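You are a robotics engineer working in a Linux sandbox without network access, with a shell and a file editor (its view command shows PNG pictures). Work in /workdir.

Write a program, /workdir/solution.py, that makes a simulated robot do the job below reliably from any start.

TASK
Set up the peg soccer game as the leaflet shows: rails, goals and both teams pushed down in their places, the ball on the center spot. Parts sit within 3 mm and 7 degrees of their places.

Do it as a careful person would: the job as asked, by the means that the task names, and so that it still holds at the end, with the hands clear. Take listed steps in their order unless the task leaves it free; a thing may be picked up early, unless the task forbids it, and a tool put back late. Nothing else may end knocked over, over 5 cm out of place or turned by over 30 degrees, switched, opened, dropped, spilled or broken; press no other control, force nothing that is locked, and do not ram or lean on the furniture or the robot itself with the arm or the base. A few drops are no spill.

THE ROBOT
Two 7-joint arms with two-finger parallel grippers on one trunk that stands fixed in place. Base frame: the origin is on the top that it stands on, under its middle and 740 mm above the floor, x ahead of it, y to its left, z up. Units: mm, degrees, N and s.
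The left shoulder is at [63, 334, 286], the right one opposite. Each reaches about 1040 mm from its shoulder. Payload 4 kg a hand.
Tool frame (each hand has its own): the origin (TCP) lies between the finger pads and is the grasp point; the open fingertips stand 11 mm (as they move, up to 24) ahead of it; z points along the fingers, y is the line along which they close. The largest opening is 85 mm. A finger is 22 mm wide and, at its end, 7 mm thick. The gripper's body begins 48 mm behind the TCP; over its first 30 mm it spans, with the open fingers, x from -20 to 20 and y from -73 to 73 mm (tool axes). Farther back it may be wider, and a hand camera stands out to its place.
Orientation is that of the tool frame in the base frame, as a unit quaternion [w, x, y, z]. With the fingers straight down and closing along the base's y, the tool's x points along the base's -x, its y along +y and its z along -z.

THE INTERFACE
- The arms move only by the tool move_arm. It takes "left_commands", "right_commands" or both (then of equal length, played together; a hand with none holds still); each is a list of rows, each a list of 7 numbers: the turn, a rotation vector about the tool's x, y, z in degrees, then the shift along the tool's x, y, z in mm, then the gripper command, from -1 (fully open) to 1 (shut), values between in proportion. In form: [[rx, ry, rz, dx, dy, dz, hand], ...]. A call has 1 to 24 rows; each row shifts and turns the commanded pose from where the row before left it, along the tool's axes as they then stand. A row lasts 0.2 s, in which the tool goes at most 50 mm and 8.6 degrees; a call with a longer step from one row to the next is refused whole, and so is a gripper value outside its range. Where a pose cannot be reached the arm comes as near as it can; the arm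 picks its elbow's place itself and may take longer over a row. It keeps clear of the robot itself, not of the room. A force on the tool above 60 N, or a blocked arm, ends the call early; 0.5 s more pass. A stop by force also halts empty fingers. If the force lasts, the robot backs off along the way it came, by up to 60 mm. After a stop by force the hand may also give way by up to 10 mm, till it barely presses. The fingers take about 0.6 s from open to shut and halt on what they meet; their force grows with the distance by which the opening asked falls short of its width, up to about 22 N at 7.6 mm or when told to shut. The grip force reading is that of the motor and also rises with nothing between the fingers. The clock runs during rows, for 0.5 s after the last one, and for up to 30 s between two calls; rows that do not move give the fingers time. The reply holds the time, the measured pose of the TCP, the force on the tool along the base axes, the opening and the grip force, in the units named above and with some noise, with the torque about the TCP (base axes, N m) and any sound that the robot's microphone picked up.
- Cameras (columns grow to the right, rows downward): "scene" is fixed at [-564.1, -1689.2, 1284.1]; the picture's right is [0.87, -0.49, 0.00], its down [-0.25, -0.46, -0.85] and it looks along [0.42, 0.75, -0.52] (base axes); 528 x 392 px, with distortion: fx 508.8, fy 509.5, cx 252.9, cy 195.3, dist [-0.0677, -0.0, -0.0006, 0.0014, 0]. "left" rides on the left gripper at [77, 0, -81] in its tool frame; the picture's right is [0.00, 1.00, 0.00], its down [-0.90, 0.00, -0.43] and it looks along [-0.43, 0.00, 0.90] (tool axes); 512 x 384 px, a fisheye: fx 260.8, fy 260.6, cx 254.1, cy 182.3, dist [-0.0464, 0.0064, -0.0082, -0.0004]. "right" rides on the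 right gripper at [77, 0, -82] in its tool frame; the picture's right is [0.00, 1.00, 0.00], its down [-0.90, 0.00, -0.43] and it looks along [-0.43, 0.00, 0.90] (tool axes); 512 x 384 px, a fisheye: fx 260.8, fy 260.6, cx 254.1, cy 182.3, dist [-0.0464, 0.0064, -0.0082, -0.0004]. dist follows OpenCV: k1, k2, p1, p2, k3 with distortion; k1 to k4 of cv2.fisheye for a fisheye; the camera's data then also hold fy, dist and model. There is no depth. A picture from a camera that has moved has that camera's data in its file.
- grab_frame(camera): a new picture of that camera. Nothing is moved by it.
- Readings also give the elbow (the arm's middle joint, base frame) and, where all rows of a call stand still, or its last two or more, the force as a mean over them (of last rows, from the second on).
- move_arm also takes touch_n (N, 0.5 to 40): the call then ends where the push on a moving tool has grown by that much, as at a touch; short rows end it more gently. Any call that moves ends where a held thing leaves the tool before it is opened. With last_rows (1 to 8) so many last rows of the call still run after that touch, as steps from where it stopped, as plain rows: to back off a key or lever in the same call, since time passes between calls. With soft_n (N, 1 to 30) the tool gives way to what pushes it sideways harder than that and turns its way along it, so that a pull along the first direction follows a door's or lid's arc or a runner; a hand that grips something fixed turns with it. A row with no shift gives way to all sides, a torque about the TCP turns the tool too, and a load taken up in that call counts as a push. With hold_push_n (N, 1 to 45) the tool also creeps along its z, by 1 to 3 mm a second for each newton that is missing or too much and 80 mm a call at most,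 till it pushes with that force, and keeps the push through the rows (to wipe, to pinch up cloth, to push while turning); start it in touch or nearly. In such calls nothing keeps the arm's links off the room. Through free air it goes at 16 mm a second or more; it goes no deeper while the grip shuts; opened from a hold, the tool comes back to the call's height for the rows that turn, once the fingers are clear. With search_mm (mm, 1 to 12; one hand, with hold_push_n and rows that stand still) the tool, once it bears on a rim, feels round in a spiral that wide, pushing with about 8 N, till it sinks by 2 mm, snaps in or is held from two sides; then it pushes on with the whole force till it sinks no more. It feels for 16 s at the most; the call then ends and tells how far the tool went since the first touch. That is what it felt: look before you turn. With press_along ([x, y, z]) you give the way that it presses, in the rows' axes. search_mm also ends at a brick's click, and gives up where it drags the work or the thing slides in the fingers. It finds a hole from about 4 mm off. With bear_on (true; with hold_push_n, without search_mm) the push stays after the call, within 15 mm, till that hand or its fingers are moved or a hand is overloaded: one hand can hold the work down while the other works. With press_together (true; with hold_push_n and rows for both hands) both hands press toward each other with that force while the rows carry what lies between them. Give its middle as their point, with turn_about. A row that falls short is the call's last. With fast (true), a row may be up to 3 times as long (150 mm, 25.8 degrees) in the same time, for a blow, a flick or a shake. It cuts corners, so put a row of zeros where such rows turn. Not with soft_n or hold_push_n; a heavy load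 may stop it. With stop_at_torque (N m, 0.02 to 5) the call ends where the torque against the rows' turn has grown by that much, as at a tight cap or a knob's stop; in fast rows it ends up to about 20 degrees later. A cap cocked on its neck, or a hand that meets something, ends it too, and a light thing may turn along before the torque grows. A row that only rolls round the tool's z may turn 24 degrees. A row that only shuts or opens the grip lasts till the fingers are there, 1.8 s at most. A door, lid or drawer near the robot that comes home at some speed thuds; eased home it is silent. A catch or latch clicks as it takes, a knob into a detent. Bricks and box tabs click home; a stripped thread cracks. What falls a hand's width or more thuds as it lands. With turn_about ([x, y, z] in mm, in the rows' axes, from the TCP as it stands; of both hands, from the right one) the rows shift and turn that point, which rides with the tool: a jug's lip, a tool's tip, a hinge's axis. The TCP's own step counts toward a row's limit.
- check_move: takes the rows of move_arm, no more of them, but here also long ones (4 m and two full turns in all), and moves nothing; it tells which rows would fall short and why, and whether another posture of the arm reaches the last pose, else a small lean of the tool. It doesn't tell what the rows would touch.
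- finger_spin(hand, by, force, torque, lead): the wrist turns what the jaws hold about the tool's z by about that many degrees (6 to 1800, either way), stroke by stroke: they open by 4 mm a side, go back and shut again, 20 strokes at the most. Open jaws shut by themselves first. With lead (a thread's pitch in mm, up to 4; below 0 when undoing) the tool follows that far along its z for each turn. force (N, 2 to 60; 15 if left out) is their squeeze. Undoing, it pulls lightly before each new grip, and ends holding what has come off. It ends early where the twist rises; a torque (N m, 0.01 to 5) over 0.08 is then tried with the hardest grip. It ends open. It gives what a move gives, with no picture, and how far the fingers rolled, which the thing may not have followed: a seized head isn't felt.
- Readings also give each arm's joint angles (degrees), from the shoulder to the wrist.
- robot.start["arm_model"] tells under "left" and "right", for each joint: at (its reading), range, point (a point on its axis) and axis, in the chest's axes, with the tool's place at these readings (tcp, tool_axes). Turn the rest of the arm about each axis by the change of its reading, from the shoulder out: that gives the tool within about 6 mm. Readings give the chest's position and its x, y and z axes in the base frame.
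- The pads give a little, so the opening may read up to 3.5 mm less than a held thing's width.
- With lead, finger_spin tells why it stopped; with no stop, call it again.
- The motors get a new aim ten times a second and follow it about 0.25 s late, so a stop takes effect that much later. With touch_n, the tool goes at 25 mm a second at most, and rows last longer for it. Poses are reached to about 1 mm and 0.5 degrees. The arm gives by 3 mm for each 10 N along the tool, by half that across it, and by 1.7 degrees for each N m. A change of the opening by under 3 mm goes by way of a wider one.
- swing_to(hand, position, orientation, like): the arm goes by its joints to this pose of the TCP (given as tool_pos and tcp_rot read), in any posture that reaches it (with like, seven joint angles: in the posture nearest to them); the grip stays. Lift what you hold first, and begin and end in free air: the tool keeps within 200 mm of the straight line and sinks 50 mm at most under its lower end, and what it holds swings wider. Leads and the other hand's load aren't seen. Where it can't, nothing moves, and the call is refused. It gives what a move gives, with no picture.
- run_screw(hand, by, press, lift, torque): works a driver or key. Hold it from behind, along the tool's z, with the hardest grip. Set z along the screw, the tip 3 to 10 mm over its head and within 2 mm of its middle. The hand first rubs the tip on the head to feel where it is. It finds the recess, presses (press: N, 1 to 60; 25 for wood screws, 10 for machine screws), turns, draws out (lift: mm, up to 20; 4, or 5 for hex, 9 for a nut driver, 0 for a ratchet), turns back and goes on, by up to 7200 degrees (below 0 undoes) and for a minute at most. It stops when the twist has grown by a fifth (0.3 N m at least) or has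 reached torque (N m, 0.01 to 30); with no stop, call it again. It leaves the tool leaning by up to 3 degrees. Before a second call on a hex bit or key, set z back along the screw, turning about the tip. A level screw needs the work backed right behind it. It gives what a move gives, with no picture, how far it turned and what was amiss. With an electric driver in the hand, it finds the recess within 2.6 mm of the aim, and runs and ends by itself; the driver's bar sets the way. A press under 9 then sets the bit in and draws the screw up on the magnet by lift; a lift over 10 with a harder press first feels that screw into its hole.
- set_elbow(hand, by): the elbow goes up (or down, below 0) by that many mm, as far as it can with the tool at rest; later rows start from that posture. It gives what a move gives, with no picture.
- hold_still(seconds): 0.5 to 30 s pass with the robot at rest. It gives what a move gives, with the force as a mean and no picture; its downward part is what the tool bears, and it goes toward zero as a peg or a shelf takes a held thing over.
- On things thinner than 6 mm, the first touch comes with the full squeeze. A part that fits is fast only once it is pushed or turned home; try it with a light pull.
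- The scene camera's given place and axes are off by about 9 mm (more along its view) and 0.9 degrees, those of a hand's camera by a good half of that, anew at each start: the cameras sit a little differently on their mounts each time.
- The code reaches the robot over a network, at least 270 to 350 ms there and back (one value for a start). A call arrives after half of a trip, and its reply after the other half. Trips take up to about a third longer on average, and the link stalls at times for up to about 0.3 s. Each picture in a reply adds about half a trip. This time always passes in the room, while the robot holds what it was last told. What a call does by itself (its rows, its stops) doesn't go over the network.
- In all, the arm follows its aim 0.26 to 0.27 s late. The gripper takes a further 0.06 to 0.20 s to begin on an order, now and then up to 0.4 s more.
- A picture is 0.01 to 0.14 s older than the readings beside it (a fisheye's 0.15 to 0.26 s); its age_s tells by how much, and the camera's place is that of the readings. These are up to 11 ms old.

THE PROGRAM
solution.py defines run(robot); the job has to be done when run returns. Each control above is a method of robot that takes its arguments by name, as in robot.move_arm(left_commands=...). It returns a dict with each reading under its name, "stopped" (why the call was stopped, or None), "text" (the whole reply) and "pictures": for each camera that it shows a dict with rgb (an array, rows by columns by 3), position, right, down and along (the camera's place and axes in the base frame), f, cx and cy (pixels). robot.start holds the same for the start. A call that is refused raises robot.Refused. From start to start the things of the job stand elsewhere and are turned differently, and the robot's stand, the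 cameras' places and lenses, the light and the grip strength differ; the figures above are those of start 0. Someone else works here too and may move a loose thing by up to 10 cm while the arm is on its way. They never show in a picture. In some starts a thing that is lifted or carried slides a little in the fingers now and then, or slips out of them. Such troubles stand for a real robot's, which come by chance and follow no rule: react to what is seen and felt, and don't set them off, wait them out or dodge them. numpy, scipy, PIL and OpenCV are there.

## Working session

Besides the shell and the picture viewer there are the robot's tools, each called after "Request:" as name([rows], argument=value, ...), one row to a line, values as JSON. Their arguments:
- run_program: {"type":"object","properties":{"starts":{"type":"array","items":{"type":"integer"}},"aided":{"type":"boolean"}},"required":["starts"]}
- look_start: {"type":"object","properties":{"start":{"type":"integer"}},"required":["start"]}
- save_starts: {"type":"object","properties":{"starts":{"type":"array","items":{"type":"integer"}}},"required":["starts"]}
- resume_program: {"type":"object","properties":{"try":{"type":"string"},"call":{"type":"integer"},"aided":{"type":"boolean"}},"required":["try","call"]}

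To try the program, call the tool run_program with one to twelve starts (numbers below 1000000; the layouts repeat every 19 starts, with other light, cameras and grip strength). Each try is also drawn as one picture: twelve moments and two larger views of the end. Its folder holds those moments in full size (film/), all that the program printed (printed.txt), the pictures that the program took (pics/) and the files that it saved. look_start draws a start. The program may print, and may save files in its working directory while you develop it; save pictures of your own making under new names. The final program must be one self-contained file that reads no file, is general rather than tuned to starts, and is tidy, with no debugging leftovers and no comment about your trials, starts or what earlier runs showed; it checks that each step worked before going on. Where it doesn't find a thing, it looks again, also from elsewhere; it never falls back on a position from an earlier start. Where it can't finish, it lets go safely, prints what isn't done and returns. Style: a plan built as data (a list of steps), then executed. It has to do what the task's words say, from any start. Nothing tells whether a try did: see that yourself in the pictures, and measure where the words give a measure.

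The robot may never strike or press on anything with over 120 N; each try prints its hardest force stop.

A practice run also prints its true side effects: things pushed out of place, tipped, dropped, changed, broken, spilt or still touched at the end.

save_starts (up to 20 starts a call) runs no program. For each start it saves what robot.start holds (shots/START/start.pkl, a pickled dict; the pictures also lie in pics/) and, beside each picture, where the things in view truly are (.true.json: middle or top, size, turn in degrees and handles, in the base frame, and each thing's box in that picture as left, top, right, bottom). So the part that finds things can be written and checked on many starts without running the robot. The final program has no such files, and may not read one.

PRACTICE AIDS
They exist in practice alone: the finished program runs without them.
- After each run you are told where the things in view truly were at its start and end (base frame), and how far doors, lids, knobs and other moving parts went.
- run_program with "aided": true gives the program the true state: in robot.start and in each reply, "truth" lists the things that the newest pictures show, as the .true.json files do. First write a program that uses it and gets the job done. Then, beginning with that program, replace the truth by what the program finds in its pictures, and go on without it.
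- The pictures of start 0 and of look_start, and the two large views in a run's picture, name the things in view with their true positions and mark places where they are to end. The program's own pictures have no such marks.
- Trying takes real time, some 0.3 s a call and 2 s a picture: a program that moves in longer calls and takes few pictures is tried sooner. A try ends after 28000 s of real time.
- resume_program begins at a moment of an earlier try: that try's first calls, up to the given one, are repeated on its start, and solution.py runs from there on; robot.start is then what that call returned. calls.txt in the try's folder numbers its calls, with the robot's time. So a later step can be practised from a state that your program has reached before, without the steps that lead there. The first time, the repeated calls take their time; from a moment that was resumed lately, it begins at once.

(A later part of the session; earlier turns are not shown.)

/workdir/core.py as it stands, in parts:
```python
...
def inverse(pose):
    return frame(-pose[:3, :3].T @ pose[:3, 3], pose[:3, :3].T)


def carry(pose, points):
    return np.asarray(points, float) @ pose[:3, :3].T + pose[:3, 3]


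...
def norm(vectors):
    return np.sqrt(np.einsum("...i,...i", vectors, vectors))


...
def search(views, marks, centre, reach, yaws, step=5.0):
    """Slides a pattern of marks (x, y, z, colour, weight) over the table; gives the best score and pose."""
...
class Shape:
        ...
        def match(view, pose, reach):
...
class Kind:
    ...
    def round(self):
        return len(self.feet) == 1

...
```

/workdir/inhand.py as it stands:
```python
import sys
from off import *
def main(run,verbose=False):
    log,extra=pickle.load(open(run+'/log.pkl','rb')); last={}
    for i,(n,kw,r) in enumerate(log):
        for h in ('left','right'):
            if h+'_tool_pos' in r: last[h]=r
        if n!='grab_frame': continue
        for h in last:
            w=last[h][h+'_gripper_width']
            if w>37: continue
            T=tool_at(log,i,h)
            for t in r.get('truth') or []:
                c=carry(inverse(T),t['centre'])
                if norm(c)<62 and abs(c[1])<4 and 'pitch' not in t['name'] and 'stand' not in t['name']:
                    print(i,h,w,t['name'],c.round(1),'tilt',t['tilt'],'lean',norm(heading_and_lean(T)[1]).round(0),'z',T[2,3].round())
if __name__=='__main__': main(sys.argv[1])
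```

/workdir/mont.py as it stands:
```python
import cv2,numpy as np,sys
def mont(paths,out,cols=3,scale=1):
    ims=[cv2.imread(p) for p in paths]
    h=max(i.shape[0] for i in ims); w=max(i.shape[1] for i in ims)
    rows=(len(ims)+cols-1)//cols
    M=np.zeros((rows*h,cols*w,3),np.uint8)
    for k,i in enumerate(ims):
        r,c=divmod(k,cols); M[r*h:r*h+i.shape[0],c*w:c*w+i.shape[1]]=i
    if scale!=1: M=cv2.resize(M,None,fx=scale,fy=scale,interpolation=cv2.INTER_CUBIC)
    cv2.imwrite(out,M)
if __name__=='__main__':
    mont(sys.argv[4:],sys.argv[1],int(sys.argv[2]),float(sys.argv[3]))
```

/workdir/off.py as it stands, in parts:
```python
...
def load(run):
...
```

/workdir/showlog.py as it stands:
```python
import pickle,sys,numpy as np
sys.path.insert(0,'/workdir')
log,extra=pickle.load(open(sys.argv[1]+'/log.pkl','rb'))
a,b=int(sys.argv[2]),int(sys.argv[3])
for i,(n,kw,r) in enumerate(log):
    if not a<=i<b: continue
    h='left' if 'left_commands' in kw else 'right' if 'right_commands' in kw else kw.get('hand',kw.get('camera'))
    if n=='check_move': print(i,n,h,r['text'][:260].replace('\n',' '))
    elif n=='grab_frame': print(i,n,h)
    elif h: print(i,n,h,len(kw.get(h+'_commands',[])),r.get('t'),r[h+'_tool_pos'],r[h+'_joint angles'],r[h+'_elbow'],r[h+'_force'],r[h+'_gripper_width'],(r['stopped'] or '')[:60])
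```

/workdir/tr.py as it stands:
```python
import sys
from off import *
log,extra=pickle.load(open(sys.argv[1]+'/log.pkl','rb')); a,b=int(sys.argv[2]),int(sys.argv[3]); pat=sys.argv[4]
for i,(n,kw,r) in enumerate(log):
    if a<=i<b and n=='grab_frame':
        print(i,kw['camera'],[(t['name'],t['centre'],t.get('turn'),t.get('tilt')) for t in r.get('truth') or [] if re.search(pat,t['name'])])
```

```bash
cd /workdir; echo "=== 14"; cut -c1-200 runs/014_start14/trace.txt | awk '{n=substr($1,2)+0; if (n>=235) print}' | head -90; tail -3 runs/014_start14/printed.txt
```

```text
=== 14
[236 t482 c75] pick red player left [213.2   88.83  41.81] (-2.38 [0.42 9.99])
[238 t484 c75] refit red player [211.43  88.87   0.  ] [ 0.02 -0.04  0.  ] 0.81 47
[241 t489 c75] refit red player [211.22  89.17   0.  ] [-0.21  0.3   0.  ] 0.84 58
[243 t492 c76] closed 18.20 [-0.1  -0.03  0.15] [0.02 1.05 0.41]
[252 t506 c79] found red player [154.76 -20.74  27.15] 0.00 0.89
[252 t506 c79] found red player [236.51  87.61   9.  ] 90.00 0.80
[252 t506 c79] trouble: the red player slipped out of the left hand
[255 t519 c83] pick red player left [153.41 -21.91  41.81] (41.03 [ 6.56 -7.54])
[257 t520 c83] refit red player [154.99 -20.49   0.  ] [0.23 0.24 0.  ] 0.88 42
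[260 t525 c83] refit red player [154.86 -20.82   0.  ] [-0.13 -0.32  0.  ] 0.80 48
[262 t529 c83] closed 17.70 [ 0.19 -0.2  -0.01] [0.36 0.37 0.07]
[268 t538 c84] board pitch [364.74  -5.28] -0.06 0.87 55
[268 t538 c84] own view 0.63 12 0.18 [-0.    0.07 -0.09]
[270 t544 c84] touch -0.00 [-0.33  0.45] 0.14 [ 1.1  -0.89  0.3 ] [0.02 0.01 0.01]
[271 t545 c84]   push -0.00 [0.2  0.02 0.4 ] [-0.01 -0.01 -0.01]
[275 t550 c84] board pitch [364.57  -5.3 ] -0.08 0.94 136
[275 t550 c84] in place red player at (0, 85) 0.85 33 0.92
[275 t550 c84] === step red player at (-48, 20)
[278 t561 c88] pick red player left [ 178.72 -285.58   40.27] (55.79 [-0. -0.])
[280 t562 c88] refit red player [ 178.91 -285.25    0.  ] [0.19 0.33 0.  ] 0.74 43
[283 t567 c89] refit red player [ 178.57 -285.78    0.  ] [-0.34 -0.53  0.  ] 0.84 52
[285 t570 c89] closed 18.20 [-0.1  -0.07  0.02] [0.18 0.27 0.47]
[289 t578 c89] STOP stopped in row 11 (left hand): the held thing left the tool; the commanded pose is now the measured one
[297 t592 c94] found ball [ 173.51 -246.24    9.82] 0.03 0.93
[297 t592 c94] found red player [ 158.62 -208.29    9.  ] 90.00 0.85
[297 t592 c94] found red player [236.69  87.21   9.  ] 90.00 0.83
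[297 t592 c94] trouble: the red player slipped out of the left hand
[300 t610 c101] pick red player left [ 209.89 -331.37   40.27] (138.51 [ 0. -0.])
[302 t611 c101] refit red player [ 210.12 -331.24    0.  ] [0.23 0.13 0.  ] 0.78 45
[305 t616 c101] refit red player [ 210.32 -331.06    0.  ] [0.21 0.18 0.  ] 0.80 51
[307 t620 c101] closed 17.60 [0.06 0.1  0.05] [-0.3  -0.71  0.47]
[313 t630 c102] board pitch [364.98  -4.91] -0.07 0.76 134
[313 t630 c102] own view 0.89 17 0.59 [ 0.58  0.01 -0.03]
[315 t636 c102] touch -0.19 [-0.15 -0.23] -0.04 [-0.3  0.2  1.6] [ 0.01 -0.03  0.01]
[316 t637 c102]   push -0.19 [ 0.1 -0.2  0.7] [-0.03 -0.01 -0.01]
[320 t642 c102] board pitch [365.05  -5.07] -0.05 0.78 164
[320 t642 c102] in place red player at (-48, 20) 0.69 35 0.47
[320 t642 c102] === step red player at (48, 60)
[323 t677 c159] pick red player left [234.55  87.22  27.27] (179.70 [0. 0.])
[325 t678 c159] refit red player [209.9   87.72   9.  ] [0.35 0.37 0.  ] 0.79 45
[328 t683 c159] refit red player [210.28  87.85   9.  ] [0.38 0.13 0.  ] 0.67 32
[330 t687 c159] closed 18.20 [0.04 0.06 0.02] [-0.21  0.6  -0.03]
[336 t695 c159] own view 0.90 18 0.27 [-0.11 -0.02  0.22]
[338 t700 c159] lowered -0.16 [-0.1 -0.9  0.8]
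[345 t717 c162] pick red player left [193.57 -15.51  28.91] (-0.05 [ 0.03 32.  ])
[347 t719 c162] refit red player [155.4  -16.72   9.  ] [-0.49 -1.25  0.  ] 0.20 12
[353 t728 c165] found red player [182.47 -20.16   9.  ] 90.00 0.87
[353 t728 c165] trouble: the red player is not where it was
[356 t739 c168] pick red player left [194.43 -20.06  28.39] (0.48 [-0.32 38.  ])
[358 t740 c168] refit red player [155.2  -20.07   9.  ] [-0.12  0.32  0.  ] 0.79 45
[361 t745 c168] refit red player [155.2  -20.07   9.  ] [0. 0. 0.] 0.00 0
[368 t757 c171] found red player [182.45 -19.9    9.  ] 90.00 0.86
[368 t757 c171] trouble: the red player is not between the fingers
[371 t768 c173] pick red player left [194.41 -19.86  28.39] (0.18 [-0.12 38.  ])
[373 t769 c173] refit red player [155.31 -20.2    9.  ] [ 0.01 -0.22  0.  ] 0.77 44
[376 t774 c173] refit red player [155.31 -20.2    9.  ] [0. 0. 0.] 0.00 0
[383 t786 c176] found red player [182.44 -19.92   9.  ] 90.00 0.89
[383 t786 c176] trouble: the red player is not between the fingers
[386 t796 c179] pick red player left [194.41 -19.8   28.39] (0.59 [-0.39 38.  ])
[388 t798 c179] refit red player [155.25 -20.05   9.  ] [-0.05  0.15  0.  ] 0.74 43
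[391 t803 c179] refit red player [155.25 -20.05   9.  ] [0. 0. 0.] 0.00 0
[398 t815 c182] found red player [182.71 -19.89   9.  ] 90.00 0.86
[398 t815 c182] trouble: the red player is not between the fingers
[401 t825 c184] pick red player left [194.68 -19.79  28.39] (0.48 [-0.32 38.  ])
[403 t827 c184] refit red player [155.   -20.19   9.  ] [-0.57 -0.07  0.  ] 0.76 44
[406 t832 c185] refit red player [155.   -20.19   9.  ] [0. 0. 0.] 0.00 0
[413 t844 c188] found red player [182.59 -19.92   9.  ] 90.00 0.89
[413 t844 c188] trouble: the red player is not between the fingers
Stopped: the red player is not between the fingers. Not done: red player at (48, 60), red player at (0, -40), blue player at (0, -85), blue player at (-48, -60), blue player at (48, -20), blue player at (0, 40), ball on the center spot.
```

```bash
cd /workdir; echo "=== 16"; cut -c1-200 runs/014_start16/trace.txt | awk '{n=substr($1,2)+0; if (n>=288) print}' | grep -v "own view\|push\|board pitch" | head -100; python3 tr.py runs/014_start16 455 475 'blue|ball'; echo "=== 4";  cut -c1-200 runs/014_start4/trace.txt | awk '{n=substr($1,2)+0; if (n>=300 && n<=420) print}' | grep -v "push\|board pitch" | head -50
```

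```text
=== 16
[289 t607 c88] refit red player [ 567.6  -273.77    0.  ] [-0.49 -0.49  0.  ] 0.83 50
[291 t610 c88] closed 17.80 [-0.29  0.03  0.05] [0.18 0.3  0.37]
[300 t625 c97] found red player [ 567.05 -273.93   27.15] 0.00 0.95
[300 t625 c97] found blue player [ 566.81 -344.32   27.15] 0.00 0.89
[300 t625 c97] found red player [ 409.92 -393.52   27.15] 0.00 0.87
[300 t625 c97] found ball [ 482.3  -340.45    9.73] 0.03 0.70
[300 t625 c97] found blue player [ 400.52 -156.35   41.48] 36.32 0.48
[300 t625 c97] trouble: the red player slipped out of the right hand
[303 t642 c100] pick red player right [ 567.05 -273.93   40.27] (26.48 [-0. -0.])
[305 t644 c100] refit red player [ 566.62 -274.15    0.  ] [-0.42 -0.22  0.  ] 0.87 46
[308 t649 c100] refit red player [ 566.2  -274.48    0.  ] [-0.42 -0.34  0.  ] 0.73 44
[310 t652 c100] closed 17.70 [-0.04  0.16 -0.05] [ 1.77 -0.7   1.37]
[318 t668 c101] touch 9.79 [-0.84 -0.5 ] 0.03 [ 0.7  -0.18  0.8 ] [-0.01 -0.03  0.02]
[321 t675 c101] touch -0.20 [ 0.82 -0.51] 0.03 [-0.43 -0.12  0.3 ] [0.02 0.01 0.02]
[326 t682 c101] in place red player at (48, 60) 0.66 33 0.16
[326 t682 c101] === step red player at (0, -40)
[329 t691 c104] pick red player right [ 409.92 -393.52   40.27] (-1.95 [-0.  0.])
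[331 t693 c104] refit red player [ 409.54 -392.53    0.  ] [-0.38  0.99  0.  ] 0.87 46
[334 t698 c104] refit red player [ 409.27 -392.48    0.  ] [-0.27  0.05  0.  ] 0.78 47
[336 t702 c104] closed 17.70 [0.17 0.06 0.2 ] [-0.46  0.63  0.87]
[344 t717 c105] touch 8.70 [-0.47 -0.47] -0.02 [-0.14  0.01  0.2 ] [0.   0.04 0.  ]
[349 t725 c105] in place red player at (0, -40) 0.82 41 0.64
[349 t725 c105] === step blue player at (0, -85)
[352 t735 c110] pick blue player right [ 406.71 -152.28   54.26] (61.66 [-13.78  23.73])
[354 t737 c110] refit blue player [ 388.94 -163.34   19.61] [0.92 3.12 0.  ] 0.20 9
[360 t747 c113] trouble: the blue player is not where it was
[363 t760 c116] pick blue player right [ 311.27 -395.04   41.81] (6.25 [-1.09  9.94])
[365 t762 c116] refit blue player [ 308.56 -395.27    0.  ] [-0.94 -0.04  0.  ] 0.73 40
[368 t767 c116] refit blue player [ 308.35 -395.38    0.  ] [-0.21 -0.11  0.  ] 0.75 48
[370 t771 c116] closed 17.50 [-0.17  0.11  0.13] [-0.04  0.42  0.22]
[378 t787 c117] touch -0.30 [-0.31  0.17] 0.11 [ 1.48 -0.76 -0.3 ] [-0.02  0.03  0.01]
[383 t794 c117] in place blue player at (0, -85) 0.63 33 0.40
[383 t794 c117] === step blue player at (-48, -60)
[385 t803 c122] no way left [ 150.7  -294.94   89.81] (-16.28 [2.8 9.6])
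[385 t803 c123] no way left [ 150.   -292.96   89.81] (55.72 [-8.26  5.63])
[385 t803 c124] no way left [ 150.67 -293.84   89.81] (19.72 [-3.37  9.41])
[385 t803 c125] no way left [ 151.88 -290.2    90.52] (-124.28 [-24.79  16.9 ])
[389 t823 c126] pick blue player left [ 153.83 -292.71   42.52] (19.72 [-10.12  28.24])
[391 t824 c126] refit blue player [ 147.13 -293.57    0.  ] [-1.86  0.86  0.  ] 0.80 52
[394 t830 c126] refit blue player [ 146.91 -294.01    0.  ] [-0.22 -0.44  0.  ] 0.80 56
[396 t833 c126] closed 17.50 [0.04 0.07 0.09] [0.62 0.78 0.93]
[404 t849 c126] touch -0.00 [-0.26  0.16] -0.13 [ 1.27 -1.28  2.4 ] [-0.01  0.02 -0.05]
[410 t856 c126] in place blue player at (-48, -60) 0.69 37 0.73
[410 t856 c126] === step blue player at (48, -20)
[416 t875 c129] pick blue player right [ 566.81 -344.32   40.27] (45.38 [-0. -0.])
[418 t876 c129] refit blue player [ 566.43 -344.14    0.  ] [-0.38  0.18  0.  ] 0.79 42
[421 t882 c129] refit blue player [ 566.36 -344.22    0.  ] [-0.07 -0.07  0.  ] 0.73 43
[423 t885 c129] closed 17.50 [0.09 0.   0.  ] [-0.42  1.85 -0.03]
[431 t899 c130] touch 11.00 [0.43 0.88] 0.20 [0.68 0.25 0.2 ] [ 0.04  0.01 -0.04]
[434 t906 c130] touch -0.10 [ 0.07 -0.54] -0.16 [-1.68 -0.25  0.9 ] [-0.06  0.03  0.  ]
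[439 t913 c130] in place blue player at (48, -20) 0.64 32 0.05
[439 t913 c130] === step blue player at (0, 40)
[443 t922 c134] no way left [ 108.15 -242.69   89.81] (11.44 [-1.98  9.8 ])
[445 t922 c135] no way left [ 107.85 -242.01   89.81] (35.44 [-5.8   8.15])
[445 t922 c137] no way left [ 107.3  -241.51   89.81] (59.44 [-8.61  5.08])
[447 t922 c137] no way left [ 103.   -239.2    90.52] (-48.56 [-22.49 -19.86])
[449 t922 c138] no way left [ 104.07 -240.42   90.57] (131.44 [-14.99 -13.24])
[453 t944 c139] pick blue player left [ 104.86 -238.15   42.52] (-72.56 [-28.62  -8.99])
[455 t945 c139] refit blue player [ 105.02 -241.83    0.  ] [-1.37  1.22  0.  ] 0.84 41
[458 t950 c139] refit blue player [ 105.02 -241.95    0.  ] [-0.   -0.12  0.  ] 0.75 33
[460 t954 c139] closed 17.50 [ 0.16 -0.08 -0.12] [ 0.08  0.5  -0.52]
[462 t958 c139] STOP stopped in row 6 (left hand): the held thing left the tool; the commanded pose is now the measured one
[470 t975 c142] trouble: the blue player slipped out of the left hand
[519 t1075 c195] found ball [ 482.38 -340.02   10.24] 0.04 0.90
[519 t1075 c195] found blue player [  74.68 -278.36    9.  ] 90.00 0.70
[519 t1075 c195] found blue player [ 371.6  -161.41   31.51] 52.07 0.47
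[519 t1075 c315] trouble: no blue player can be taken to its place
[519 t1075 c436] trouble: no blue player can be taken to its place
[519 t1075 c551] trouble: no blue player can be taken to its place
[519 t1075 c668] trouble: no blue player can be taken to its place
455 left [('blue peg player', [366.0, -140.0, 34.0], None, 0), ('blue peg player', [413.0, -75.0, 34.0], None, 0), ('blue peg player', [105.0, -242.0, 27.0], None, 0), ('blue peg player', [317.0, -115.0, 34.0], None, 0), ('white wooden ball', [482.0, -340.0, 10.0], None, 0)]
458 left [('blue peg player', [366.0, -140.0, 34.0], None, 0), ('blue peg player', [413.0, -75.0, 34.0], None, 0), ('blue peg player', [105.0, -242.0, 27.0], None, 0), ('blue peg player', [317.0, -115.0, 34.0], None, 0), ('white wooden ball', [482.0, -340.0, 10.0], None, 0)]
466 left [('blue peg player', [366.0, -140.0, 34.0], None, 0), ('blue peg player', [413.0, -75.0, 34.0], None, 0), ('blue peg player', [74.0, -278.0, 9.0], None, 90), ('blue peg player', [317.0, -115.0, 34.0], None, 0), ('white wooden ball', [482.0, -340.0, 10.0], None, 0)]
470 left [('blue peg player', [366.0, -140.0, 34.0], None, 0), ('blue peg player', [413.0, -75.0, 34.0], None, 0), ('blue peg player', [74.0, -278.0, 9.0], None, 90), ('blue peg player', [317.0, -115.0, 34.0], None, 0), ('white wooden ball', [482.0, -340.0, 10.0], None, 0)]
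473 left [('blue peg player', [366.0, -140.0, 34.0], None, 0), ('blue peg player', [413.0, -75.0, 34.0], None, 0), ('blue peg player', [74.0, -278.0, 9.0], None, 90), ('blue peg player', [317.0, -115.0, 34.0], None, 0), ('white wooden ball', [482.0, -340.0, 10.0], None, 0)]
=== 4
[300 t613 c79] closed 18.00 [ 0.01 -0.1   0.15] [0.43 0.38 0.07]
[306 t624 c79] own view 0.89 17 0.69 [ 0.34 -0.01 -0.35]
[308 t630 c79] touch 0.00 [ 0.36 -0.84] 0.06 [ 0.45 -0.21  1.8 ] [-0.03 -0.01  0.  ]
[313 t637 c80] in place red player at (48, 60) 0.47 23 0.90
[313 t637 c80] === step red player at (0, -40)
[316 t648 c84] no way left [ 243.81 -323.8    88.27] (16.00 [-0. -0.])
[316 t648 c85] no way left [ 243.81 -323.8    88.27] (-8.00 [-0.  0.])
[316 t648 c86] no way left [ 243.81 -323.8    88.27] (40.00 [-0. -0.])
[316 t648 c88] no way left [ 243.81 -323.8    88.27] (-32.00 [-0.  0.])
[316 t648 c89] no way left [ 243.81 -323.8    88.27] (64.00 [-0. -0.])
[316 t648 c90] no way left [ 242.81 -322.32   89.81] (-56.00 [-8.29 -5.59])
[320 t670 c91] pick red player left [ 243.5  -322.05   41.81] (-80.00 [-9.85 -1.74])
[322 t672 c91] refit red player [ 244.04 -323.74    0.  ] [0.23 0.06 0.  ] 0.88 42
[325 t677 c91] refit red player [ 243.91 -323.73    0.  ] [-0.12  0.    0.  ] 0.83 49
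[327 t680 c91] closed 17.50 [-0.03 -0.12  0.15] [-0.58  0.13  0.21]
[333 t690 c92] own view 0.95 20 0.09 [-0.07  0.04 -0.05]
[335 t696 c92] touch -0.11 [-0.29  0.43] 0.27 [0.06 0.31 0.4 ] [0. 0. 0.]
[340 t703 c92] in place red player at (0, -40) 0.61 28 0.40
[340 t703 c92] === step blue player at (0, -85)
[343 t710 c94] pick blue player left [ 363.56 -256.87   46.81] (-71.64 [-9.49 -3.15])
[345 t711 c94] refit blue player [ 364.32 -258.32    5.  ] [0.2  0.25 0.  ] 0.79 38
[348 t716 c94] refit blue player [ 364.3  -258.12    5.  ] [-0.02  0.2   0.  ] 0.60 33
[350 t720 c94] closed 17.70 [-0.25  0.28  0.19] [ 0.26  0.02 -0.96]
[356 t728 c95] own view 0.59 13 0.12 [ 0.09 -0.07 -0.03]
[359 t732 c96] no way right [213.74 -37.51 260.68] (-165.00 [ 12.94 -48.3 ])
[359 t732 c97] no way right [213.74  29.91 260.68] (165.00 [-12.94 -48.3 ])
[363 t741 c98] own view 1.00 22 0.24 [ 0.23  0.01 -0.04]
[365 t746 c98] lowered -0.20 [0.3 0.7 1.2]
[368 t751 c98] trouble: no hand can get there to look
[371 t756 c100] pick blue player left [ 180.28 -112.83   41.81] (-72.11 [-9.52 -3.07])
[373 t758 c100] refit blue player [ 180.72 -114.65   -0.  ] [-0.1  -0.13  0.  ] 0.85 41
[376 t763 c100] refit blue player [ 180.55 -114.54   -0.  ] [-0.17  0.11  0.  ] 0.78 45
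[378 t766 c100] closed 18.30 [-0.01 -0.02  0.11] [-0.06  0.44  0.51]
[384 t775 c101] own view 0.95 20 0.27 [ 0.26 -0.01 -0.03]
[386 t780 c101] touch 9.50 [-0.52  0.68] -0.10 [-0.92 -0.11  0.5 ] [-0.06 -0.04 -0.03]
[389 t786 c101] touch -0.10 [-0.25  0.33] -0.08 [-0.03 -1.3   0.4 ] [-0.03  0.01 -0.01]
[395 t794 c101] in place blue player at (0, -85) 0.76 31 0.24
[395 t794 c101] === step blue player at (-48, -60)
[398 t802 c104] pick blue player left [ 106.09 -140.14   40.27] (-116.21 [0. 0.])
[400 t804 c104] refit blue player [ 105.8  -140.16    0.  ] [-0.29 -0.02  0.  ] 0.81 46
[403 t809 c104] refit blue player [ 105.97 -139.97    0.  ] [0.17 0.19 0.  ] 0.70 43
[405 t813 c104] closed 17.90 [ 0.17 -0.04 -0.12] [-0.16 -0.3  -0.13]
[411 t822 c104] own view 0.89 16 0.48 [ 0.48 -0.01  0.01]
[413 t827 c104] touch -0.20 [0.43 0.36] 0.30 [-0.34  0.12  0.5 ] [-0.02 -0.02  0.03]
[418 t834 c105] in place blue player at (-48, -60) 0.66 33 0.35
[418 t834 c105] === step blue player at (48, -20)
```

```bash
cd /workdir; echo "=== 6"; cut -c1-200 runs/014_start6/trace.txt | tail -32 | head -22; python3 showlog.py runs/014_start6 152 170 | cut -c1-230; python3 tr.py runs/014_start6 160 200 'rail' | tail -2; ls runs/014_start6/pics | tail -20; for s in 1 2 4 6 7 8 12 14 16 18; do echo "-- $s"; python3 inhand.py runs/014_start$s | awk '{k=$4" "$5; print}' | python3 -c "
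import sys,re
import numpy as np
prev=None
for l in sys.stdin:
    m=re.match(r'(\d+) (\w+) ([\d.]+) (.*?) \[(.*?)\] tilt (\S+) lean (\S+)',l); i=int(m[1]); c=np.array(m[5].split(),float)
    if prev and prev[1]==m[4] and i-prev[0]<12 and np.linalg.norm(c-prev[2])>2: print('slide',prev[0],i,m[4],(c-prev[2]).round(1),m[6],m[7])
    prev=(i,m[4],c)
"; done
```

```text
=== 6
       [  0.  ,  -0.  ,  -1.  ,  40.49],
       [  0.  ,   0.  ,   0.  ,   1.  ]])), (2.8666666666666667, array([[  0.98,   0.  ,   0.21, -31.11],
       [ -0.  ,  -1.  ,   0.  ,  -0.  ],
       [  0.21,  -0.  ,  -0.98,  36.09],
       [  0.  ,   0.  ,   0.  ,   1.  ]])), (2.8666666666666667, array([[  0.98,   0.  ,  -0.21, -17.8 ],
       [  0.  ,  -1.  ,   0.  ,  -0.  ],
       [ -0.21,  -0.  ,  -0.98,  46.49],
       [  0.  ,   0.  ,   0.  ,   1.  ]])), (4.166666666666667, array([[  0.91,   0.  ,   0.42, -36.18],
       [ -0.  ,  -1.  ,   0.  ,  -0.  ],
       [  0.42,  -0.  ,  -0.91,  30.05],
       [  0.  ,   0.  ,   0.  ,   1.  ]]))], feet=(-85, 85), depth=32, play=(1.4, 1.4)))

During handling of the above exception, another exception occurred:

Traceback (most recent call last):
  File "/workdir/dev.py", line 32, in main
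    try: core.run(w)
         ~~~~~~~~^^^
  File "solution.py", line 1761, in run
    job.execute(plan)
    ~~~~~~~~~~~^^^^^^
  File "solution.py", line 1752, in execute
152 check_move left every row is in reach
153 move_arm left 15 349.1 [389.9, 219.7, 100.5] [21.4, 24.0, 4.3, 121.9, -3.4, 34.4, -19.9] [223.0, 272.5, 670.5] [0.0, 0.1, -0.6] 16.1 
154 move_arm left 4 350.8 [390.7, 219.9, 92.1] [21.3, 25.2, 4.2, 122.2, -3.5, 32.9, -19.7] [230.4, 269.5, 667.4] [-0.2, -1.4, 0.5] 16.1 
155 move_arm left 2 352.7 [390.7, 219.9, 92.2] [21.3, 25.2, 4.2, 122.2, -3.5, 32.9, -19.7] [230.4, 269.5, 667.4] [-0.8, 0.3, -0.1] 21.8 
156 grab_frame left
157 move_arm left 2 354.7 [390.7, 219.9, 92.2] [21.3, 25.2, 4.2, 122.2, -3.5, 32.9, -19.7] [230.4, 269.5, 667.4] [-0.4, 0.3, -0.7] 21.8 
158 move_arm left 12 358.0 [390.9, 219.5, 44.6] [20.5, 32.0, 3.2, 124.4, -4.5, 23.9, -18.8] [270.8, 256.7, 642.3] [-0.2, 0.1, -0.5] 21.8 
159 move_arm left 2 359.8 [391.0, 219.5, 44.7] [20.5, 32.0, 3.2, 124.4, -4.5, 23.8, -18.8] [270.8, 256.7, 642.3] [-0.7, 0.4, -0.4] 6.6 
160 move_arm left 4 361.6 [390.7, 219.4, 58.5] [20.8, 30.0, 3.5, 123.9, -4.2, 26.4, -19.1] [258.6, 259.5, 647.9] [0.4, 0.1, -0.3] 6.6 
161 move_arm left 6 363.7 [390.4, 219.4, 106.4] [21.6, 23.3, 4.4, 121.3, -3.2, 35.6, -20.1] [216.7, 271.3, 675.2] [-0.6, -0.6, -0.1] 6.6 
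162 check_move left every row is in reach
163 move_arm left 13 367.0 [352.8, 22.8, 159.8] [44.4, 25.5, -2.5, 103.3, 1.5, 51.5, -34.7] [194.4, 207.6, 667.2] [-2.5, -1.5, 1.2] 0.0 stopped in row 10 (left hand): the held thing left the tool;
164 move_arm left 2 368.6 [354.5, 24.0, 159.9] [44.5, 25.5, -2.3, 103.3, 1.7, 51.5, -35.0] [194.4, 207.6, 667.2] [0.3, -1.0, 0.2] 22.1 
165 check_move left every row is in reach
166 move_arm left 8 371.7 [369.6, 20.6, 254.5] [42.8, 20.5, -2.9, 91.2, 1.2, 68.5, -31.3] [169.0, 233.8, 679.7] [-0.2, -0.4, 0.2] 22.1 
167 grab_frame left
168 check_move left every row is in reach
169 move_arm left 19 377.8 [354.6, 40.2, 254.9] [56.8, 17.2, 16.3, 96.5, -5.0, 67.0, -127.7] [132.2, 229.7, 687.2] [0.0, 0.2, 0.5] 22.1 
186 left [('long rail', [450.0, -5.0, 29.0], None, 0), ('end rail', [391.0, 163.0, 3.0], None, 90), ('long rail', [280.0, -4.0, 29.0], None, 0), ('end rail', [388.0, 253.0, 20.0], None, 0)]
189 left [('long rail', [450.0, -5.0, 29.0], None, 0), ('end rail', [391.0, 163.0, 3.0], None, 90), ('long rail', [280.0, -4.0, 29.0], None, 0), ('end rail', [388.0, 253.0, 20.0], None, 0)]
182_left.json
182_left.png
187_left.json
187_left.png
199_left.json
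199_left.png
203_left.json
203_left.png
207_left.json
207_left.png
210_left.json
210_left.png
213_left.json
213_left.png
217_left.json
217_left.png
220_left.json
220_left.png
223_left.json
223_left.png
-- 1
slide 319 322 red peg player [  1.1   0.1 -49.2] 0 0.0
slide 438 441 blue peg player [  0.6   0.2 -47.3] 0 0.0
-- 2
slide 291 294 red peg player [ -0.5  -1.8 -48.1] 0 0.0
slide 314 317 red peg player [ -0.4  -0.1 -48.5] 0 0.0
slide 337 340 red peg player [ -2.1   0.5 -48.1] 0 0.0
slide 340 348 red peg player [ 1.7 -0.1 -1.2] 0 0.0
slide 412 415 blue peg player [  1.6  -0.5 -47. ] 0 0.0
-- 4
slide 249 257 red peg player [-0.8  1.1 -1.8] 0 10.0
slide 269 272 red peg player [  0.6   0.1 -48.8] 0 0.0
slide 295 298 red peg player [  0.5  -0.3 -48.2] 0 0.0
slide 345 348 blue peg player [  8.7   0.  -47. ] 0 10.0
slide 400 403 blue peg player [  2.   -1.6 -47.9] 0 0.0
slide 426 429 blue peg player [ -1.6  -0.5 -45.2] 0 0.0
slide 429 437 blue peg player [ 0.2  0.  -2.1] 0 0.0
slide 453 456 blue peg player [  0.6  -2.1 -45.3] 0 0.0
-- 6
slide 73 81 blue peg player [ 1.9  1.2 -1.9] 1 20.0
-- 7
slide 294 297 red peg player [ -0.5   0.1 -46.9] 0 0.0
slide 317 320 red peg player [-10.1  -2.1 -46.1] 0 10.0
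slide 389 392 blue peg player [  1.6  -0.3 -47.1] 0 0.0
slide 392 392 blue peg player [39.1  4.   0. ] 0 0.0
slide 392 400 blue peg player [-40.   -3.6  -2. ] 0 0.0
slide 415 418 blue peg player [  3.2  -2.  -47.5] 0 0.0
slide 446 454 white wooden ball [ 1.   2.7 -3. ] 154 0.0
-- 8
slide 298 301 red peg player [ -0.5  -0.5 -48. ] 0 0.0
slide 373 376 blue peg player [ -0.4   3.9 -46.9] 0 0.0
slide 422 425 blue peg player [ -0.7   0.1 -47.2] 0 0.0
-- 12
slide 261 264 red peg player [  0.5   1.1 -47. ] 0 0.0
slide 325 325 red peg player [-5.7  1.4  9.7] 90 60.0
slide 325 336 red peg player [ 5.7 -1.4 -9.6] 0 0.0
slide 336 336 red peg player [-5.6  0.4  8.3] 0 30.0
slide 336 343 red peg player [ 5.6 -0.4 -8.4] 0 0.0
slide 348 348 red peg player [-1.3  0.4 48.8] 0 0.0
slide 348 351 red peg player [  1.3  -0.4 -48.9] 0 0.0
-- 14
slide 328 336 red peg player [ 1.9  0.5 -0.4] 91 0.0
-- 16
slide 240 248 red peg player [ 1.5 -2.8  0. ] 0 10.0
slide 331 334 red peg player [  1.3   1.  -49.4] 0 0.0
slide 391 394 blue peg player [-23.7   1.  -39.8] 0 30.0
slide 421 429 blue peg player [-0.4  2.   1.3] 0 0.0
-- 18
slide 279 282 red peg player [  2.   -1.1 -46.1] 0 0.0
slide 282 290 red peg player [-0.9  0.1 -1.8] 0 0.0
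slide 305 308 red peg player [ -0.7   0.4 -48. ] 0 0.0
slide 355 358 blue peg player [ -9.7   3.4 -44.8] 0 10.0
slide 420 423 blue peg player [  0.8  -1.1 -47.8] 0 0.0
```

```bash
cd /workdir; cat > moved.py <<'E'
import sys
from off import *
for run in sys.argv[1:]:
    log,extra=pickle.load(open(run+'/log.pkl','rb'))
    known=[]  # name, centre, first index
    width={'left':85,'right':85}; first_close=None
    for i,(n,kw,r) in enumerate(log):
        for t in r.get('truth') or []:
            c=np.array(t['centre'])
            if c[2]>45: continue
            if not any(k[0]==t['name'] and norm(k[1]-c)<5 for k in known): known.append((t['name'],c,i,t.get('tilt')))
    P=extra['pitch']
    late=[(k[0],k[1].tolist(),k[2],k[3]) for k in known if k[2]>0 and (np.abs(carry(inverse(P),k[1])[:2])>(100,150)).any() and re.search('peg pl|ball|rail|goal|stand|pitch|leaflet',k[0])]
    cnt={}
    for k in known:
        if (np.abs(carry(inverse(P),k[1])[:2])>(100,150)).any() or 'pitch' in k[0]: cnt.setdefault(k[0],[]).append((k[1].astype(int).tolist(),k[2]))
    exp={'red peg player':4,'blue peg player':4,'long rail':2,'end rail':2,'white goal':2}
    print(run,{n:v for n,v in cnt.items() if len(v)>exp.get(n,1) and re.search('peg pl|wooden ball|rail|goal|stand|pitch',n)})
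E
python3 moved.py runs/013_start* runs/014_start*; echo; grep -h -A12 "=== step end rail" runs/01[34]_start*/trace.txt | grep -E "touch|push" | cut -d']' -f2- | cut -c1-100 | head -70
```

```text
runs/013_start0 {'long rail': [([326, 268, 27], 0), ([327, 302, 27], 0), ([326, 269, 42], 73), ([327, 302, 40], 103)], 'end rail': [([325, 200, 20], 0), ([325, 234, 20], 0), ([324, 199, 35], 132), ([325, 234, 34], 163)], 'red peg player': [([334, -341, 27], 0), ([586, -279, 27], 0), ([223, -309, 27], 0), ([122, -38, 27], 7), ([121, -37, 43], 240), ([221, -308, 40], 261), ([587, -280, 41], 285), ([335, -341, 41], 323)], 'blue peg player': [([168, 62, 27], 0), ([41, -157, 27], 0), ([220, -48, 27], 0), ([658, -281, 27], 0), ([221, -48, 42], 368), ([504, -355, 36], 385), ([504, -356, 28], 387), ([168, 62, 42], 401), ([180, 83, 37], 404), ([181, 84, 31], 406), ([43, -157, 41], 444), ([133, -60, 40], 460), ([134, -60, 32], 462), ([135, -61, 27], 463), ([179, -110, 37], 492), ([180, -110, 30], 494), ([504, -355, 42], 577), ([658, -280, 41], 612)]}
runs/013_start10 {'long rail': [([301, 261, 27], 0), ([305, 294, 27], 0), ([301, 260, 41], 74), ([305, 293, 41], 103)], 'end rail': [([293, 193, 20], 0), ([297, 227, 20], 0), ([293, 192, 34], 132), ([297, 225, 34], 163)], 'red peg player': [([451, -353, 27], 0), ([163, -143, 27], 0), ([174, -9, 27], 0), ([499, -79, 27], 0), ([500, -78, 42], 238), ([174, -10, 41], 259), ([164, -143, 41], 280), ([452, -353, 41], 304)], 'blue peg player': [([498, -144, 27], 0), ([390, -362, 27], 0), ([464, -312, 27], 0), ([296, -387, 27], 0), ([499, -144, 41], 325), ([463, -312, 41], 346), ([391, -362, 42], 381), ([295, -387, 40], 416)]}
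runs/013_start13 {'long rail': [([378, 295, 27], 0), ([378, 329, 27], 0), ([377, 296, 40], 75), ([378, 330, 41], 104)], 'end rail': [([376, 227, 20], 0), ([377, 261, 20], 0), ([377, 227, 34], 134), ([377, 261, 35], 164)], 'red peg player': [([203, -31, 27], 0), ([152, -274, 27], 0), ([545, -261, 27], 0), ([296, -336, 27], 0), ([203, -31, 41], 234), ([152, -274, 40], 255), ([543, -261, 41], 279), ([296, -337, 41], 313)], 'blue peg player': [([406, -349, 27], 0), ([166, 23, 27], 0), ([91, -115, 27], 0), ([229, 6, 27], 0), ([229, 6, 40], 334), ([596, -353, 38], 338), ([595, -354, 30], 340), ([166, 22, 41], 355), ([91, -115, 41], 392), ([405, -349, 42], 429)]}
runs/013_start3 {'long rail': [([370, 271, 27], 0), ([366, 304, 27], 0), ([370, 270, 41], 75), ([367, 304, 41], 104)], 'end rail': [([379, 203, 20], 0), ([375, 237, 20], 0), ([381, 201, 34], 134), ([376, 235, 34], 209)], 'red peg player': [([491, -138, 27], 0), ([544, -247, 27], 0), ([436, -365, 27], 0), ([387, -362, 27], 0), ([490, -138, 41], 280), ([137, -114, 39], 283), ([136, -113, 31], 285), ([137, -109, 39], 302), ([540, -247, 40], 342), ([388, -363, 42], 363), ([436, -365, 42], 384)], 'blue peg player': [([159, -180, 27], 0), ([175, -257, 27], 0), ([351, -305, 27], 0), ([158, -300, 27], 0), ([351, -305, 41], 405), ([159, -179, 42], 429), ([175, -257, 42], 450), ([158, -299, 41], 471)]}
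runs/014_start1 {'long rail': [([350, 255, 27], 0), ([347, 289, 27], 0), ([350, 255, 41], 74), ([345, 289, 41], 104)], 'end rail': [([357, 187, 20], 0), ([354, 221, 20], 0), ([357, 189, 35], 135), ([353, 222, 33], 168)], 'red peg player': [([333, -384, 27], 0), ([231, -335, 27], 0), ([381, -339, 27], 0), ([574, -299, 27], 0), ([381, -339, 41], 251), ([406, -253, 25], 254), ([574, -299, 40], 272), ([231, -335, 41], 299), ([334, -383, 41], 325), ([406, -253, 39], 396)], 'blue peg player': [([443, -321, 9], 0), ([153, -170, 27], 0), ([288, -355, 27], 0), ([159, -49, 27], 0), ([159, -48, 41], 421), ([153, -169, 40], 444), ([443, -320, 24], 470), ([288, -356, 41], 495)], 'white wooden ball': [([221, -133, 10], 0), ([220, -133, 24], 522)]}
runs/014_start12 {'long rail': [([276, 231, 27], 0), ([276, 265, 27], 0), ([275, 229, 40], 67), ([275, 262, 41], 98)], 'end rail': [([277, 163, 20], 0), ([277, 197, 20], 0), ([278, 159, 34], 130), ([276, 194, 34], 163)], 'red peg player': [([357, -375, 9], 0), ([155, -264, 27], 0), ([502, -106, 27], 0), ([466, -389, 27], 0), ([502, -105, 40], 244), ([155, -264, 42], 267), ([356, -375, 24], 328), ([466, -389, 41], 354)]}
runs/014_start14 {'long rail': [([364, 281, 27], 0), ([366, 315, 27], 0), ([364, 282, 41], 76), ([366, 317, 40], 106)], 'end rail': [([359, 214, 20], 0), ([362, 248, 20], 0), ([360, 215, 33], 138), ([362, 247, 34], 170)], 'red peg player': [([179, -286, 27], 0), ([155, -21, 27], 0), ([210, -331, 27], 0), ([212, 89, 27], 0), ([211, 89, 41], 244), ([236, 88, 9], 245), ([156, -21, 42], 263), ([180, -287, 42], 286), ([159, -208, 9], 289), ([209, -331, 41], 308), ([238, 88, 24], 331), ([183, -15, 22], 335), ([182, -15, 13], 337), ([183, -20, 9], 339)]}
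runs/014_start16 {'long rail': [([309, 203, 27], 0), ([307, 237, 27], 0), ([309, 203, 42], 67), ([307, 238, 42], 98)], 'end rail': [([314, 135, 20], 0), ([311, 169, 20], 0), ([314, 135, 35], 130), ([312, 170, 33], 163)], 'red peg player': [([204, -207, 27], 0), ([410, -392, 27], 0), ([117, -146, 27], 0), ([568, -273, 27], 0), ([206, -206, 41], 243), ([118, -146, 42], 266), ([567, -274, 41], 292), ([410, -392, 41], 337)], 'blue peg player': [([309, -395, 27], 0), ([566, -344, 27], 0), ([105, -242, 27], 0), ([147, -294, 27], 0), ([309, -395, 41], 371), ([148, -294, 42], 397), ([567, -344, 41], 424), ([104, -243, 41], 461), ([74, -278, 9], 462)]}
runs/014_start18 {'long rail': [([273, 261, 27], 0), ([276, 295, 27], 0), ([274, 260, 41], 67), ([275, 295, 42], 97)], 'end rail': [([267, 193, 20], 0), ([270, 227, 20], 0), ([267, 194, 34], 128), ([270, 228, 35], 161)], 'red peg player': [([463, -328, 27], 0), ([447, 66, 27], 0), ([288, -371, 27], 0), ([56, -205, 27], 0), ([448, 66, 42], 262), ([56, -206, 43], 285), ([465, -328, 42], 311), ([287, -371, 40], 334)], 'blue peg player': [([411, -345, 27], 0), ([112, -199, 27], 0), ([107, -239, 27], 0), ([89, -24, 27], 7), ([112, -199, 41], 361), ([89, -25, 41], 400), ([411, -345, 41], 426), ([108, -239, 42], 452)], 'white wooden ball': [([113, -151, 10], 0), ([112, -151, 23], 475)]}
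runs/014_start2 {'long rail': [([291, 275, 27], 0), ([294, 309, 27], 0), ([291, 274, 41], 94), ([295, 307, 41], 124)], 'end rail': [([286, 207, 20], 0), ([289, 241, 20], 0), ([286, 206, 34], 155), ([288, 240, 35], 189)], 'red peg player': [([360, -368, 27], 0), ([433, -311, 27], 0), ([196, 32, 27], 0), ([456, -166, 20], 0), ([455, -165, 33], 76), ([134, 84, 38], 80), ([135, 84, 30], 82), ([197, 33, 41], 270), ([432, -312, 42], 320), ([360, -368, 42], 343)], 'blue peg player': [([146, -270, 27], 0), ([294, -330, 27], 0), ([506, -348, 27], 0), ([175, -231, 27], 0), ([175, -231, 42], 369), ([293, -330, 42], 392), ([505, -348, 41], 418), ([145, -271, 41], 445)], 'white wooden ball': [([413, -239, 26], 0), ([413, -238, 41], 468)]}
runs/014_start4 {'long rail': [([315, 273, 27], 0), ([312, 307, 27], 0), ([316, 273, 41], 74), ([312, 306, 40], 104)], 'end rail': [([322, 206, 20], 0), ([319, 240, 20], 0), ([322, 206, 35], 138), ([319, 240, 34], 172)], 'red peg player': [([244, -324, 27], 0), ([284, -312, 27], 0), ([621, -282, 27], 0), ([179, -127, 27], 0), ([179, -128, 41], 252), ([283, -311, 41], 275), ([621, -283, 41], 301), ([244, -324, 41], 328)], 'blue peg player': [([364, -259, 32], 0), ([340, -357, 27], 0), ([106, -140, 27], 0), ([103, -186, 27], 0), ([182, -116, 38], 362), ([181, -114, 32], 364), ([181, -115, 27], 365), ([106, -140, 41], 406), ([341, -357, 42], 432), ([103, -186, 42], 459)], 'white wooden ball': [([185, -300, 10], 0), ([186, -299, 25], 483)]}
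runs/014_start5 {'long rail': [([339, 267, 27], 0), ([339, 301, 27], 0), ([339, 269, 41], 77), ([339, 301, 41], 107)], 'end rail': [([337, 199, 20], 0), ([338, 233, 20], 0), ([337, 199, 33], 138), ([337, 235, 34], 217), ([350, 172, 40], 255)], 'soccer pitch': [([365, -5, 9], 6), ([369, 20, 9], 255)]}
runs/014_start6 {'long rail': [([385, 288, 27], 0), ([382, 321, 27], 0), ([385, 289, 41], 98), ([382, 322, 41], 128)], 'end rail': [([390, 220, 20], 0), ([387, 254, 20], 0), ([390, 219, 34], 160), ([391, 163, 3], 163)], 'blue peg player': [([449, -166, 19], 0), ([291, -321, 27], 0), ([184, -128, 27], 0), ([435, -385, 27], 0), ([449, -166, 34], 76), ([181, 110, 43], 80), ([180, 111, 36], 82), ([180, 110, 27], 83)]}
runs/014_start7 {'long rail': [([353, 272, 27], 0), ([355, 306, 27], 0), ([353, 271, 40], 74), ([355, 306, 41], 109)], 'end rail': [([348, 204, 20], 0), ([350, 238, 20], 0), ([348, 205, 33], 141), ([351, 241, 34], 173)], 'red peg player': [([283, -345, 27], 0), ([180, -38, 27], 0), ([409, -352, 27], 0), ([140, -94, 27], 0), ([180, -38, 42], 251), ([140, -93, 42], 274), ([408, -352, 41], 300), ([283, -345, 41], 323)], 'blue peg player': [([490, -211, 32], 0), ([526, -325, 27], 0), ([476, -361, 27], 0), ([515, -366, 27], 0), ([526, -326, 42], 372), ([476, -360, 42], 395), ([515, -366, 42], 421)], 'white wooden ball': [([293, -174, 10], 0), ([293, -175, 24], 449)]}
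runs/014_start8 {'long rail': [([349, 248, 27], 0), ([350, 282, 27], 0), ([349, 248, 40], 74), ([349, 282, 41], 107)], 'end rail': [([348, 180, 20], 0), ([349, 214, 20], 0), ([348, 179, 34], 138), ([350, 214, 34], 171)], 'red peg player': [([203, -362, 27], 0), ([99, -220, 27], 0), ([377, -180, 27], 0), ([553, -314, 27], 0), ([377, -180, 41], 250), ([99, -220, 42], 278), ([553, -314, 41], 304), ([203, -362, 41], 330)], 'blue peg player': [([276, -343, 27], 0), ([445, -181, 27], 0), ([103, -73, 27], 0), ([344, -366, 27], 0), ([446, -181, 41], 353), ([103, -72, 41], 379), ([276, -342, 41], 402), ([345, -365, 41], 428)], 'white wooden ball': [([377, -295, 10], 0), ([377, -295, 24], 451)]}
runs/014_start9 {'long rail': [([284, -58, 27], 0), ([283, -24, 27], 0), ([283, -58, 41], 73), ([282, -23, 41], 111)]}

 touch 0.49 [0.17 0.18] 0.15 [0.7 1.3 0.9] [ 0.04  0.06 -0.06]
   push 0.65 [-0.1  0.7  1.2] [ 0.01  0.05 -0.06]
 touch 0.50 [0.93 0.29] -0.05 [-0.  -0.2  0.4] [ 0.02 -0.01 -0.01]
   push 0.50 [-0.9  0.6  0.4] [-0.04  0.02 -0.02]
 touch 0.26 [-0.6   0.33] 0.06 [0.5 0.3 1. ] [ 0.05 -0.03  0.05]
   push 0.26 [-0.09  1.    0.8 ] [0.06 0.11 0.01]
 touch -1.51 [0.06 0.03] -0.19 [-0.1  0.4  0.2] [0.01 0.06 0.  ]
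   push -1.86 [ 0.2 -0.4  2.7] [ 0.04  0.11 -0.02]
 touch 0.70 [-0.75 -0.65] 0.27 [-0.6 -0.6  0.2] [-0.02 -0.11  0.05]
   push 0.70 [-0.11 -1.3   1.9 ] [-0.   -0.1   0.03]
 touch -0.17 [-0.59  0.23] -0.18 [-0.1  0.1  1. ] [ 0.01 -0.12 -0.01]
   push -0.03 [-0.3  0.   0.9] [-0.02  0.08  0.01]
 touch 4.33 [-1.3  -0.24] 0.05 [-1.2   0.01  1.2 ] [-0.02 -0.1  -0.03]
   push 3.96 [-0.  -0.4  1.3] [-0.02 -0.19 -0.03]
 touch 4.10 [-0.26 -0.  ] -0.06 [-0.1 -0.4  0.4] [-0.   -0.01 -0.01]
   push 3.97 [ 0.79 -1.41  1.9 ] [-0.03 -0.27 -0.01]
 touch 3.83 [ 0.11 -0.12] -0.18 [-0.91 -0.79  0.7 ] [-0.04 -0.11 -0.02]
   push 3.69 [-0.61 -1.2   2.5 ] [-0.01 -0.23 -0.07]
 touch 0.39 [-0.85  0.9 ] 0.01 [ 0.   0.  -0.1] [-0.02  0.02 -0.06]
   push 0.59 [-0.69  0.71  0.9 ] [ 0.04  0.02 -0.07]
 touch 0.79 [ 0.07 -0.31] -0.20 [ 0.69 -1.3   2.1 ] [-0.03 -0.21 -0.04]
   push 0.74 [ 0.8 -0.7  5.7] [ 0.04 -0.53 -0.06]
 touch 13.51 [-0.35 -0.85] -0.16 [0.  0.6 0.9] [0.   0.03 0.02]
   push 12.84 [ 0.6 -0.   0.7] [ 0.04 -0.02  0.03]
   push 1.05 [-0.8  0.9  1. ] [-0.   -0.05 -0.  ]
 touch -0.05 [1.06 0.74] 0.10 [-0.3 -0.3 -0.3] [-0.01 -0.05 -0.  ]
   push -0.35 [ 0.3 -0.6  0. ] [-0.03 -0.04 -0.  ]
 touch -1.42 [0.18 0.47] -0.29 [ 0.5 -0.4  1.2] [ 0.01 -0.04 -0.01]
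   push -1.42 [0.5 0.8 0.3] [-0.02 -0.04 -0.04]
 touch 2.62 [ 0.28 -0.41] 0.12 [ 0.2 -2.5 -0.4] [-0.05  0.    0.04]
   push 0.25 [ 0.3 -1.7  0.1] [0.   0.08 0.06]
 touch -0.02 [0.79 0.64] 0.00 [0.3 0.7 2. ] [-0.01  0.12  0.01]
   push -0.02 [0.2 0.8 0.6] [-0.03  0.14  0.02]
 touch 10.79 [-0.96 -0.06] -0.05 [-0.59  1.2  -0.5 ] [ 0.06  0.01 -0.05]
   push 0.47 [2.71 1.78 1.6 ] [ 0.05 -0.01 -0.02]
 touch 0.27 [-0.33  0.99] 0.18 [-0.1  0.   0.8] [-0.02  0.09  0.04]
   push 0.17 [ 0.6 -0.1  2.2] [0.01 0.17 0.01]
 touch -1.94 [0.35 0.18] 0.08 [-0.9 -0.2  0.4] [-0.01 -0.04 -0.02]
   push -1.94 [0.3 0.3 1.2] [-0.02  0.   -0.04]
 touch 12.94 [-0.81  0.39] -0.09 [-0.6  1.1  1.1] [-0.02  0.18 -0.01]
   push 11.60 [-1.2  0.5  0.3] [0.01 0.03 0.01]
   push 10.79 [ 0.4 -0.1 -0.6] [-0.03 -0.01  0.02]
   push 9.90 [ 0.5 -0.3  3.2] [-0.01  0.16 -0.04]
 touch 13.53 [0.62 0.34] -0.21 [0.5 0.6 1.1] [ 0.02 -0.01 -0.08]
   push 9.86 [ 1.4 -0.8  1.2] [-0.03  0.16 -0.17]
 touch -0.35 [0.11 0.68] -0.01 [0.6 0.1 0.7] [ 0.03  0.12 -0.03]
   push -0.68 [0.7 0.5 4. ] [0.01 0.4  0.  ]
 touch -1.46 [0.07 1.15] -0.19 [-0.7 -0.4  0.1] [0.02 0.07 0.03]
   push -1.46 [ 0.5 -0.6  0.2] [-0.02  0.03  0.02]
 touch -1.27 [-0.78  0.39] -0.11 [ 0.4 -0.4  1.1] [-0.02 -0.09 -0.04]
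   push -1.27 [-0.7 -0.5  4.5] [0.   0.04 0.01]
 touch -1.55 [-0.22  0.75] -0.05 [0.1 0.6 0.6] [ 0.    0.06 -0.03]
   push -1.55 [-0.4  0.2  2.5] [-0.04 -0.26  0.  ]
 touch 4.51 [-0.11  0.76] 0.10 [-0.3  0.8  2. ] [0.05 0.15 0.07]
   push 4.71 [0.5 1.4 0.9] [ 0.04 -0.04  0.03]
 touch 4.61 [-0.51  0.62] 0.21 [-0.6  3.6 -0.4] [ 0.07  0.02 -0.04]
   push 4.81 [0.9 1.8 0.2] [0.08 0.01 0.11]
 touch 4.81 [-0.91  0.02] 0.21 [-0.7  3.1  0.4] [0.15 0.03 0.06]
   push 4.71 [-0.5  1.4 -0. ] [ 0.04 -0.03  0.  ]
 touch 33.67 [-0.8  -0.67] -0.25 [-0.9 -1.3  0.5] [-0.04 -0.07 -0.01]
 touch 33.92 [0.18 0.01] 0.20 [-0.6  0.5  1.6] [-0.02 -0.05 -0.03]
 touch 33.59 [-0.6   0.02] -0.26 [-0.1 -0.7  0.8] [-0.01 -0.04 -0.01]
 touch 33.98 [1.11 0.4 ] -0.37 [-0.  -0.1 -0.2] [ 0.05 -0.03  0.  ]
 touch 33.62 [-0.62  1.17] 0.20 [-0.5  0.8  1.3] [ 0.06 -0.06 -0.13]
 touch 33.72 [0.79 0.08] -0.14 [0.  2.4 1.1] [ 0.11 -0.09 -0.27]
 touch 13.18 [-1.23 -0.04] -0.10 [-0.1  0.3 -0.3] [-0.03  0.01  0.01]
   push -0.02 [-0.61 -1.7   0.3 ] [-0.03 -0.02 -0.05]
 touch -0.29 [-0.94 -0.23] -0.13 [0.5 0.2 0.3] [ 0.01 -0.04 -0.07]
   push -0.29 [ 0.8 -0.   0.3] [-0.01 -0.03 -0.02]
 touch -1.35 [-0.55  0.75] -0.05 [0.4 0.6 0.8] [-0.   -0.05  0.02]
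```

```bash
cd /workdir; grep -h "in place" runs/01[34]_start*/trace.txt | awk '{k=$6" "$7; s=$(NF-2); o=$NF; n[k]++; if(!(k in mn)||s<mn[k])mn[k]=s; if(o>mx[k])mx[k]=o; sum[k]+=s} END{for(k in n)print k,n[k],"min",mn[k],"mean",sum[k]/n[k],"maxoff",mx[k]}'; python3 mont.py v/m.png 4 0.9 runs/014_start6/pics/{199,203,207,210,213,217,220,223}_left.png
```

```text
red player 49 min 0.45 mean 0.71 maxoff 1.11
ball on 6 min 0.85 mean 0.965 maxoff 0.41
far long 16 min 0.61 mean 0.72875 maxoff 1.12
blue player 42 min 0.48 mean 0.705238 maxoff 0.77
end rail 27 min 0.61 mean 0.783333 maxoff 1.80
goal at 26 min 0.96 mean 0.985 maxoff 1.04
near long 15 min 0.68 mean 0.754667 maxoff 0.96
```

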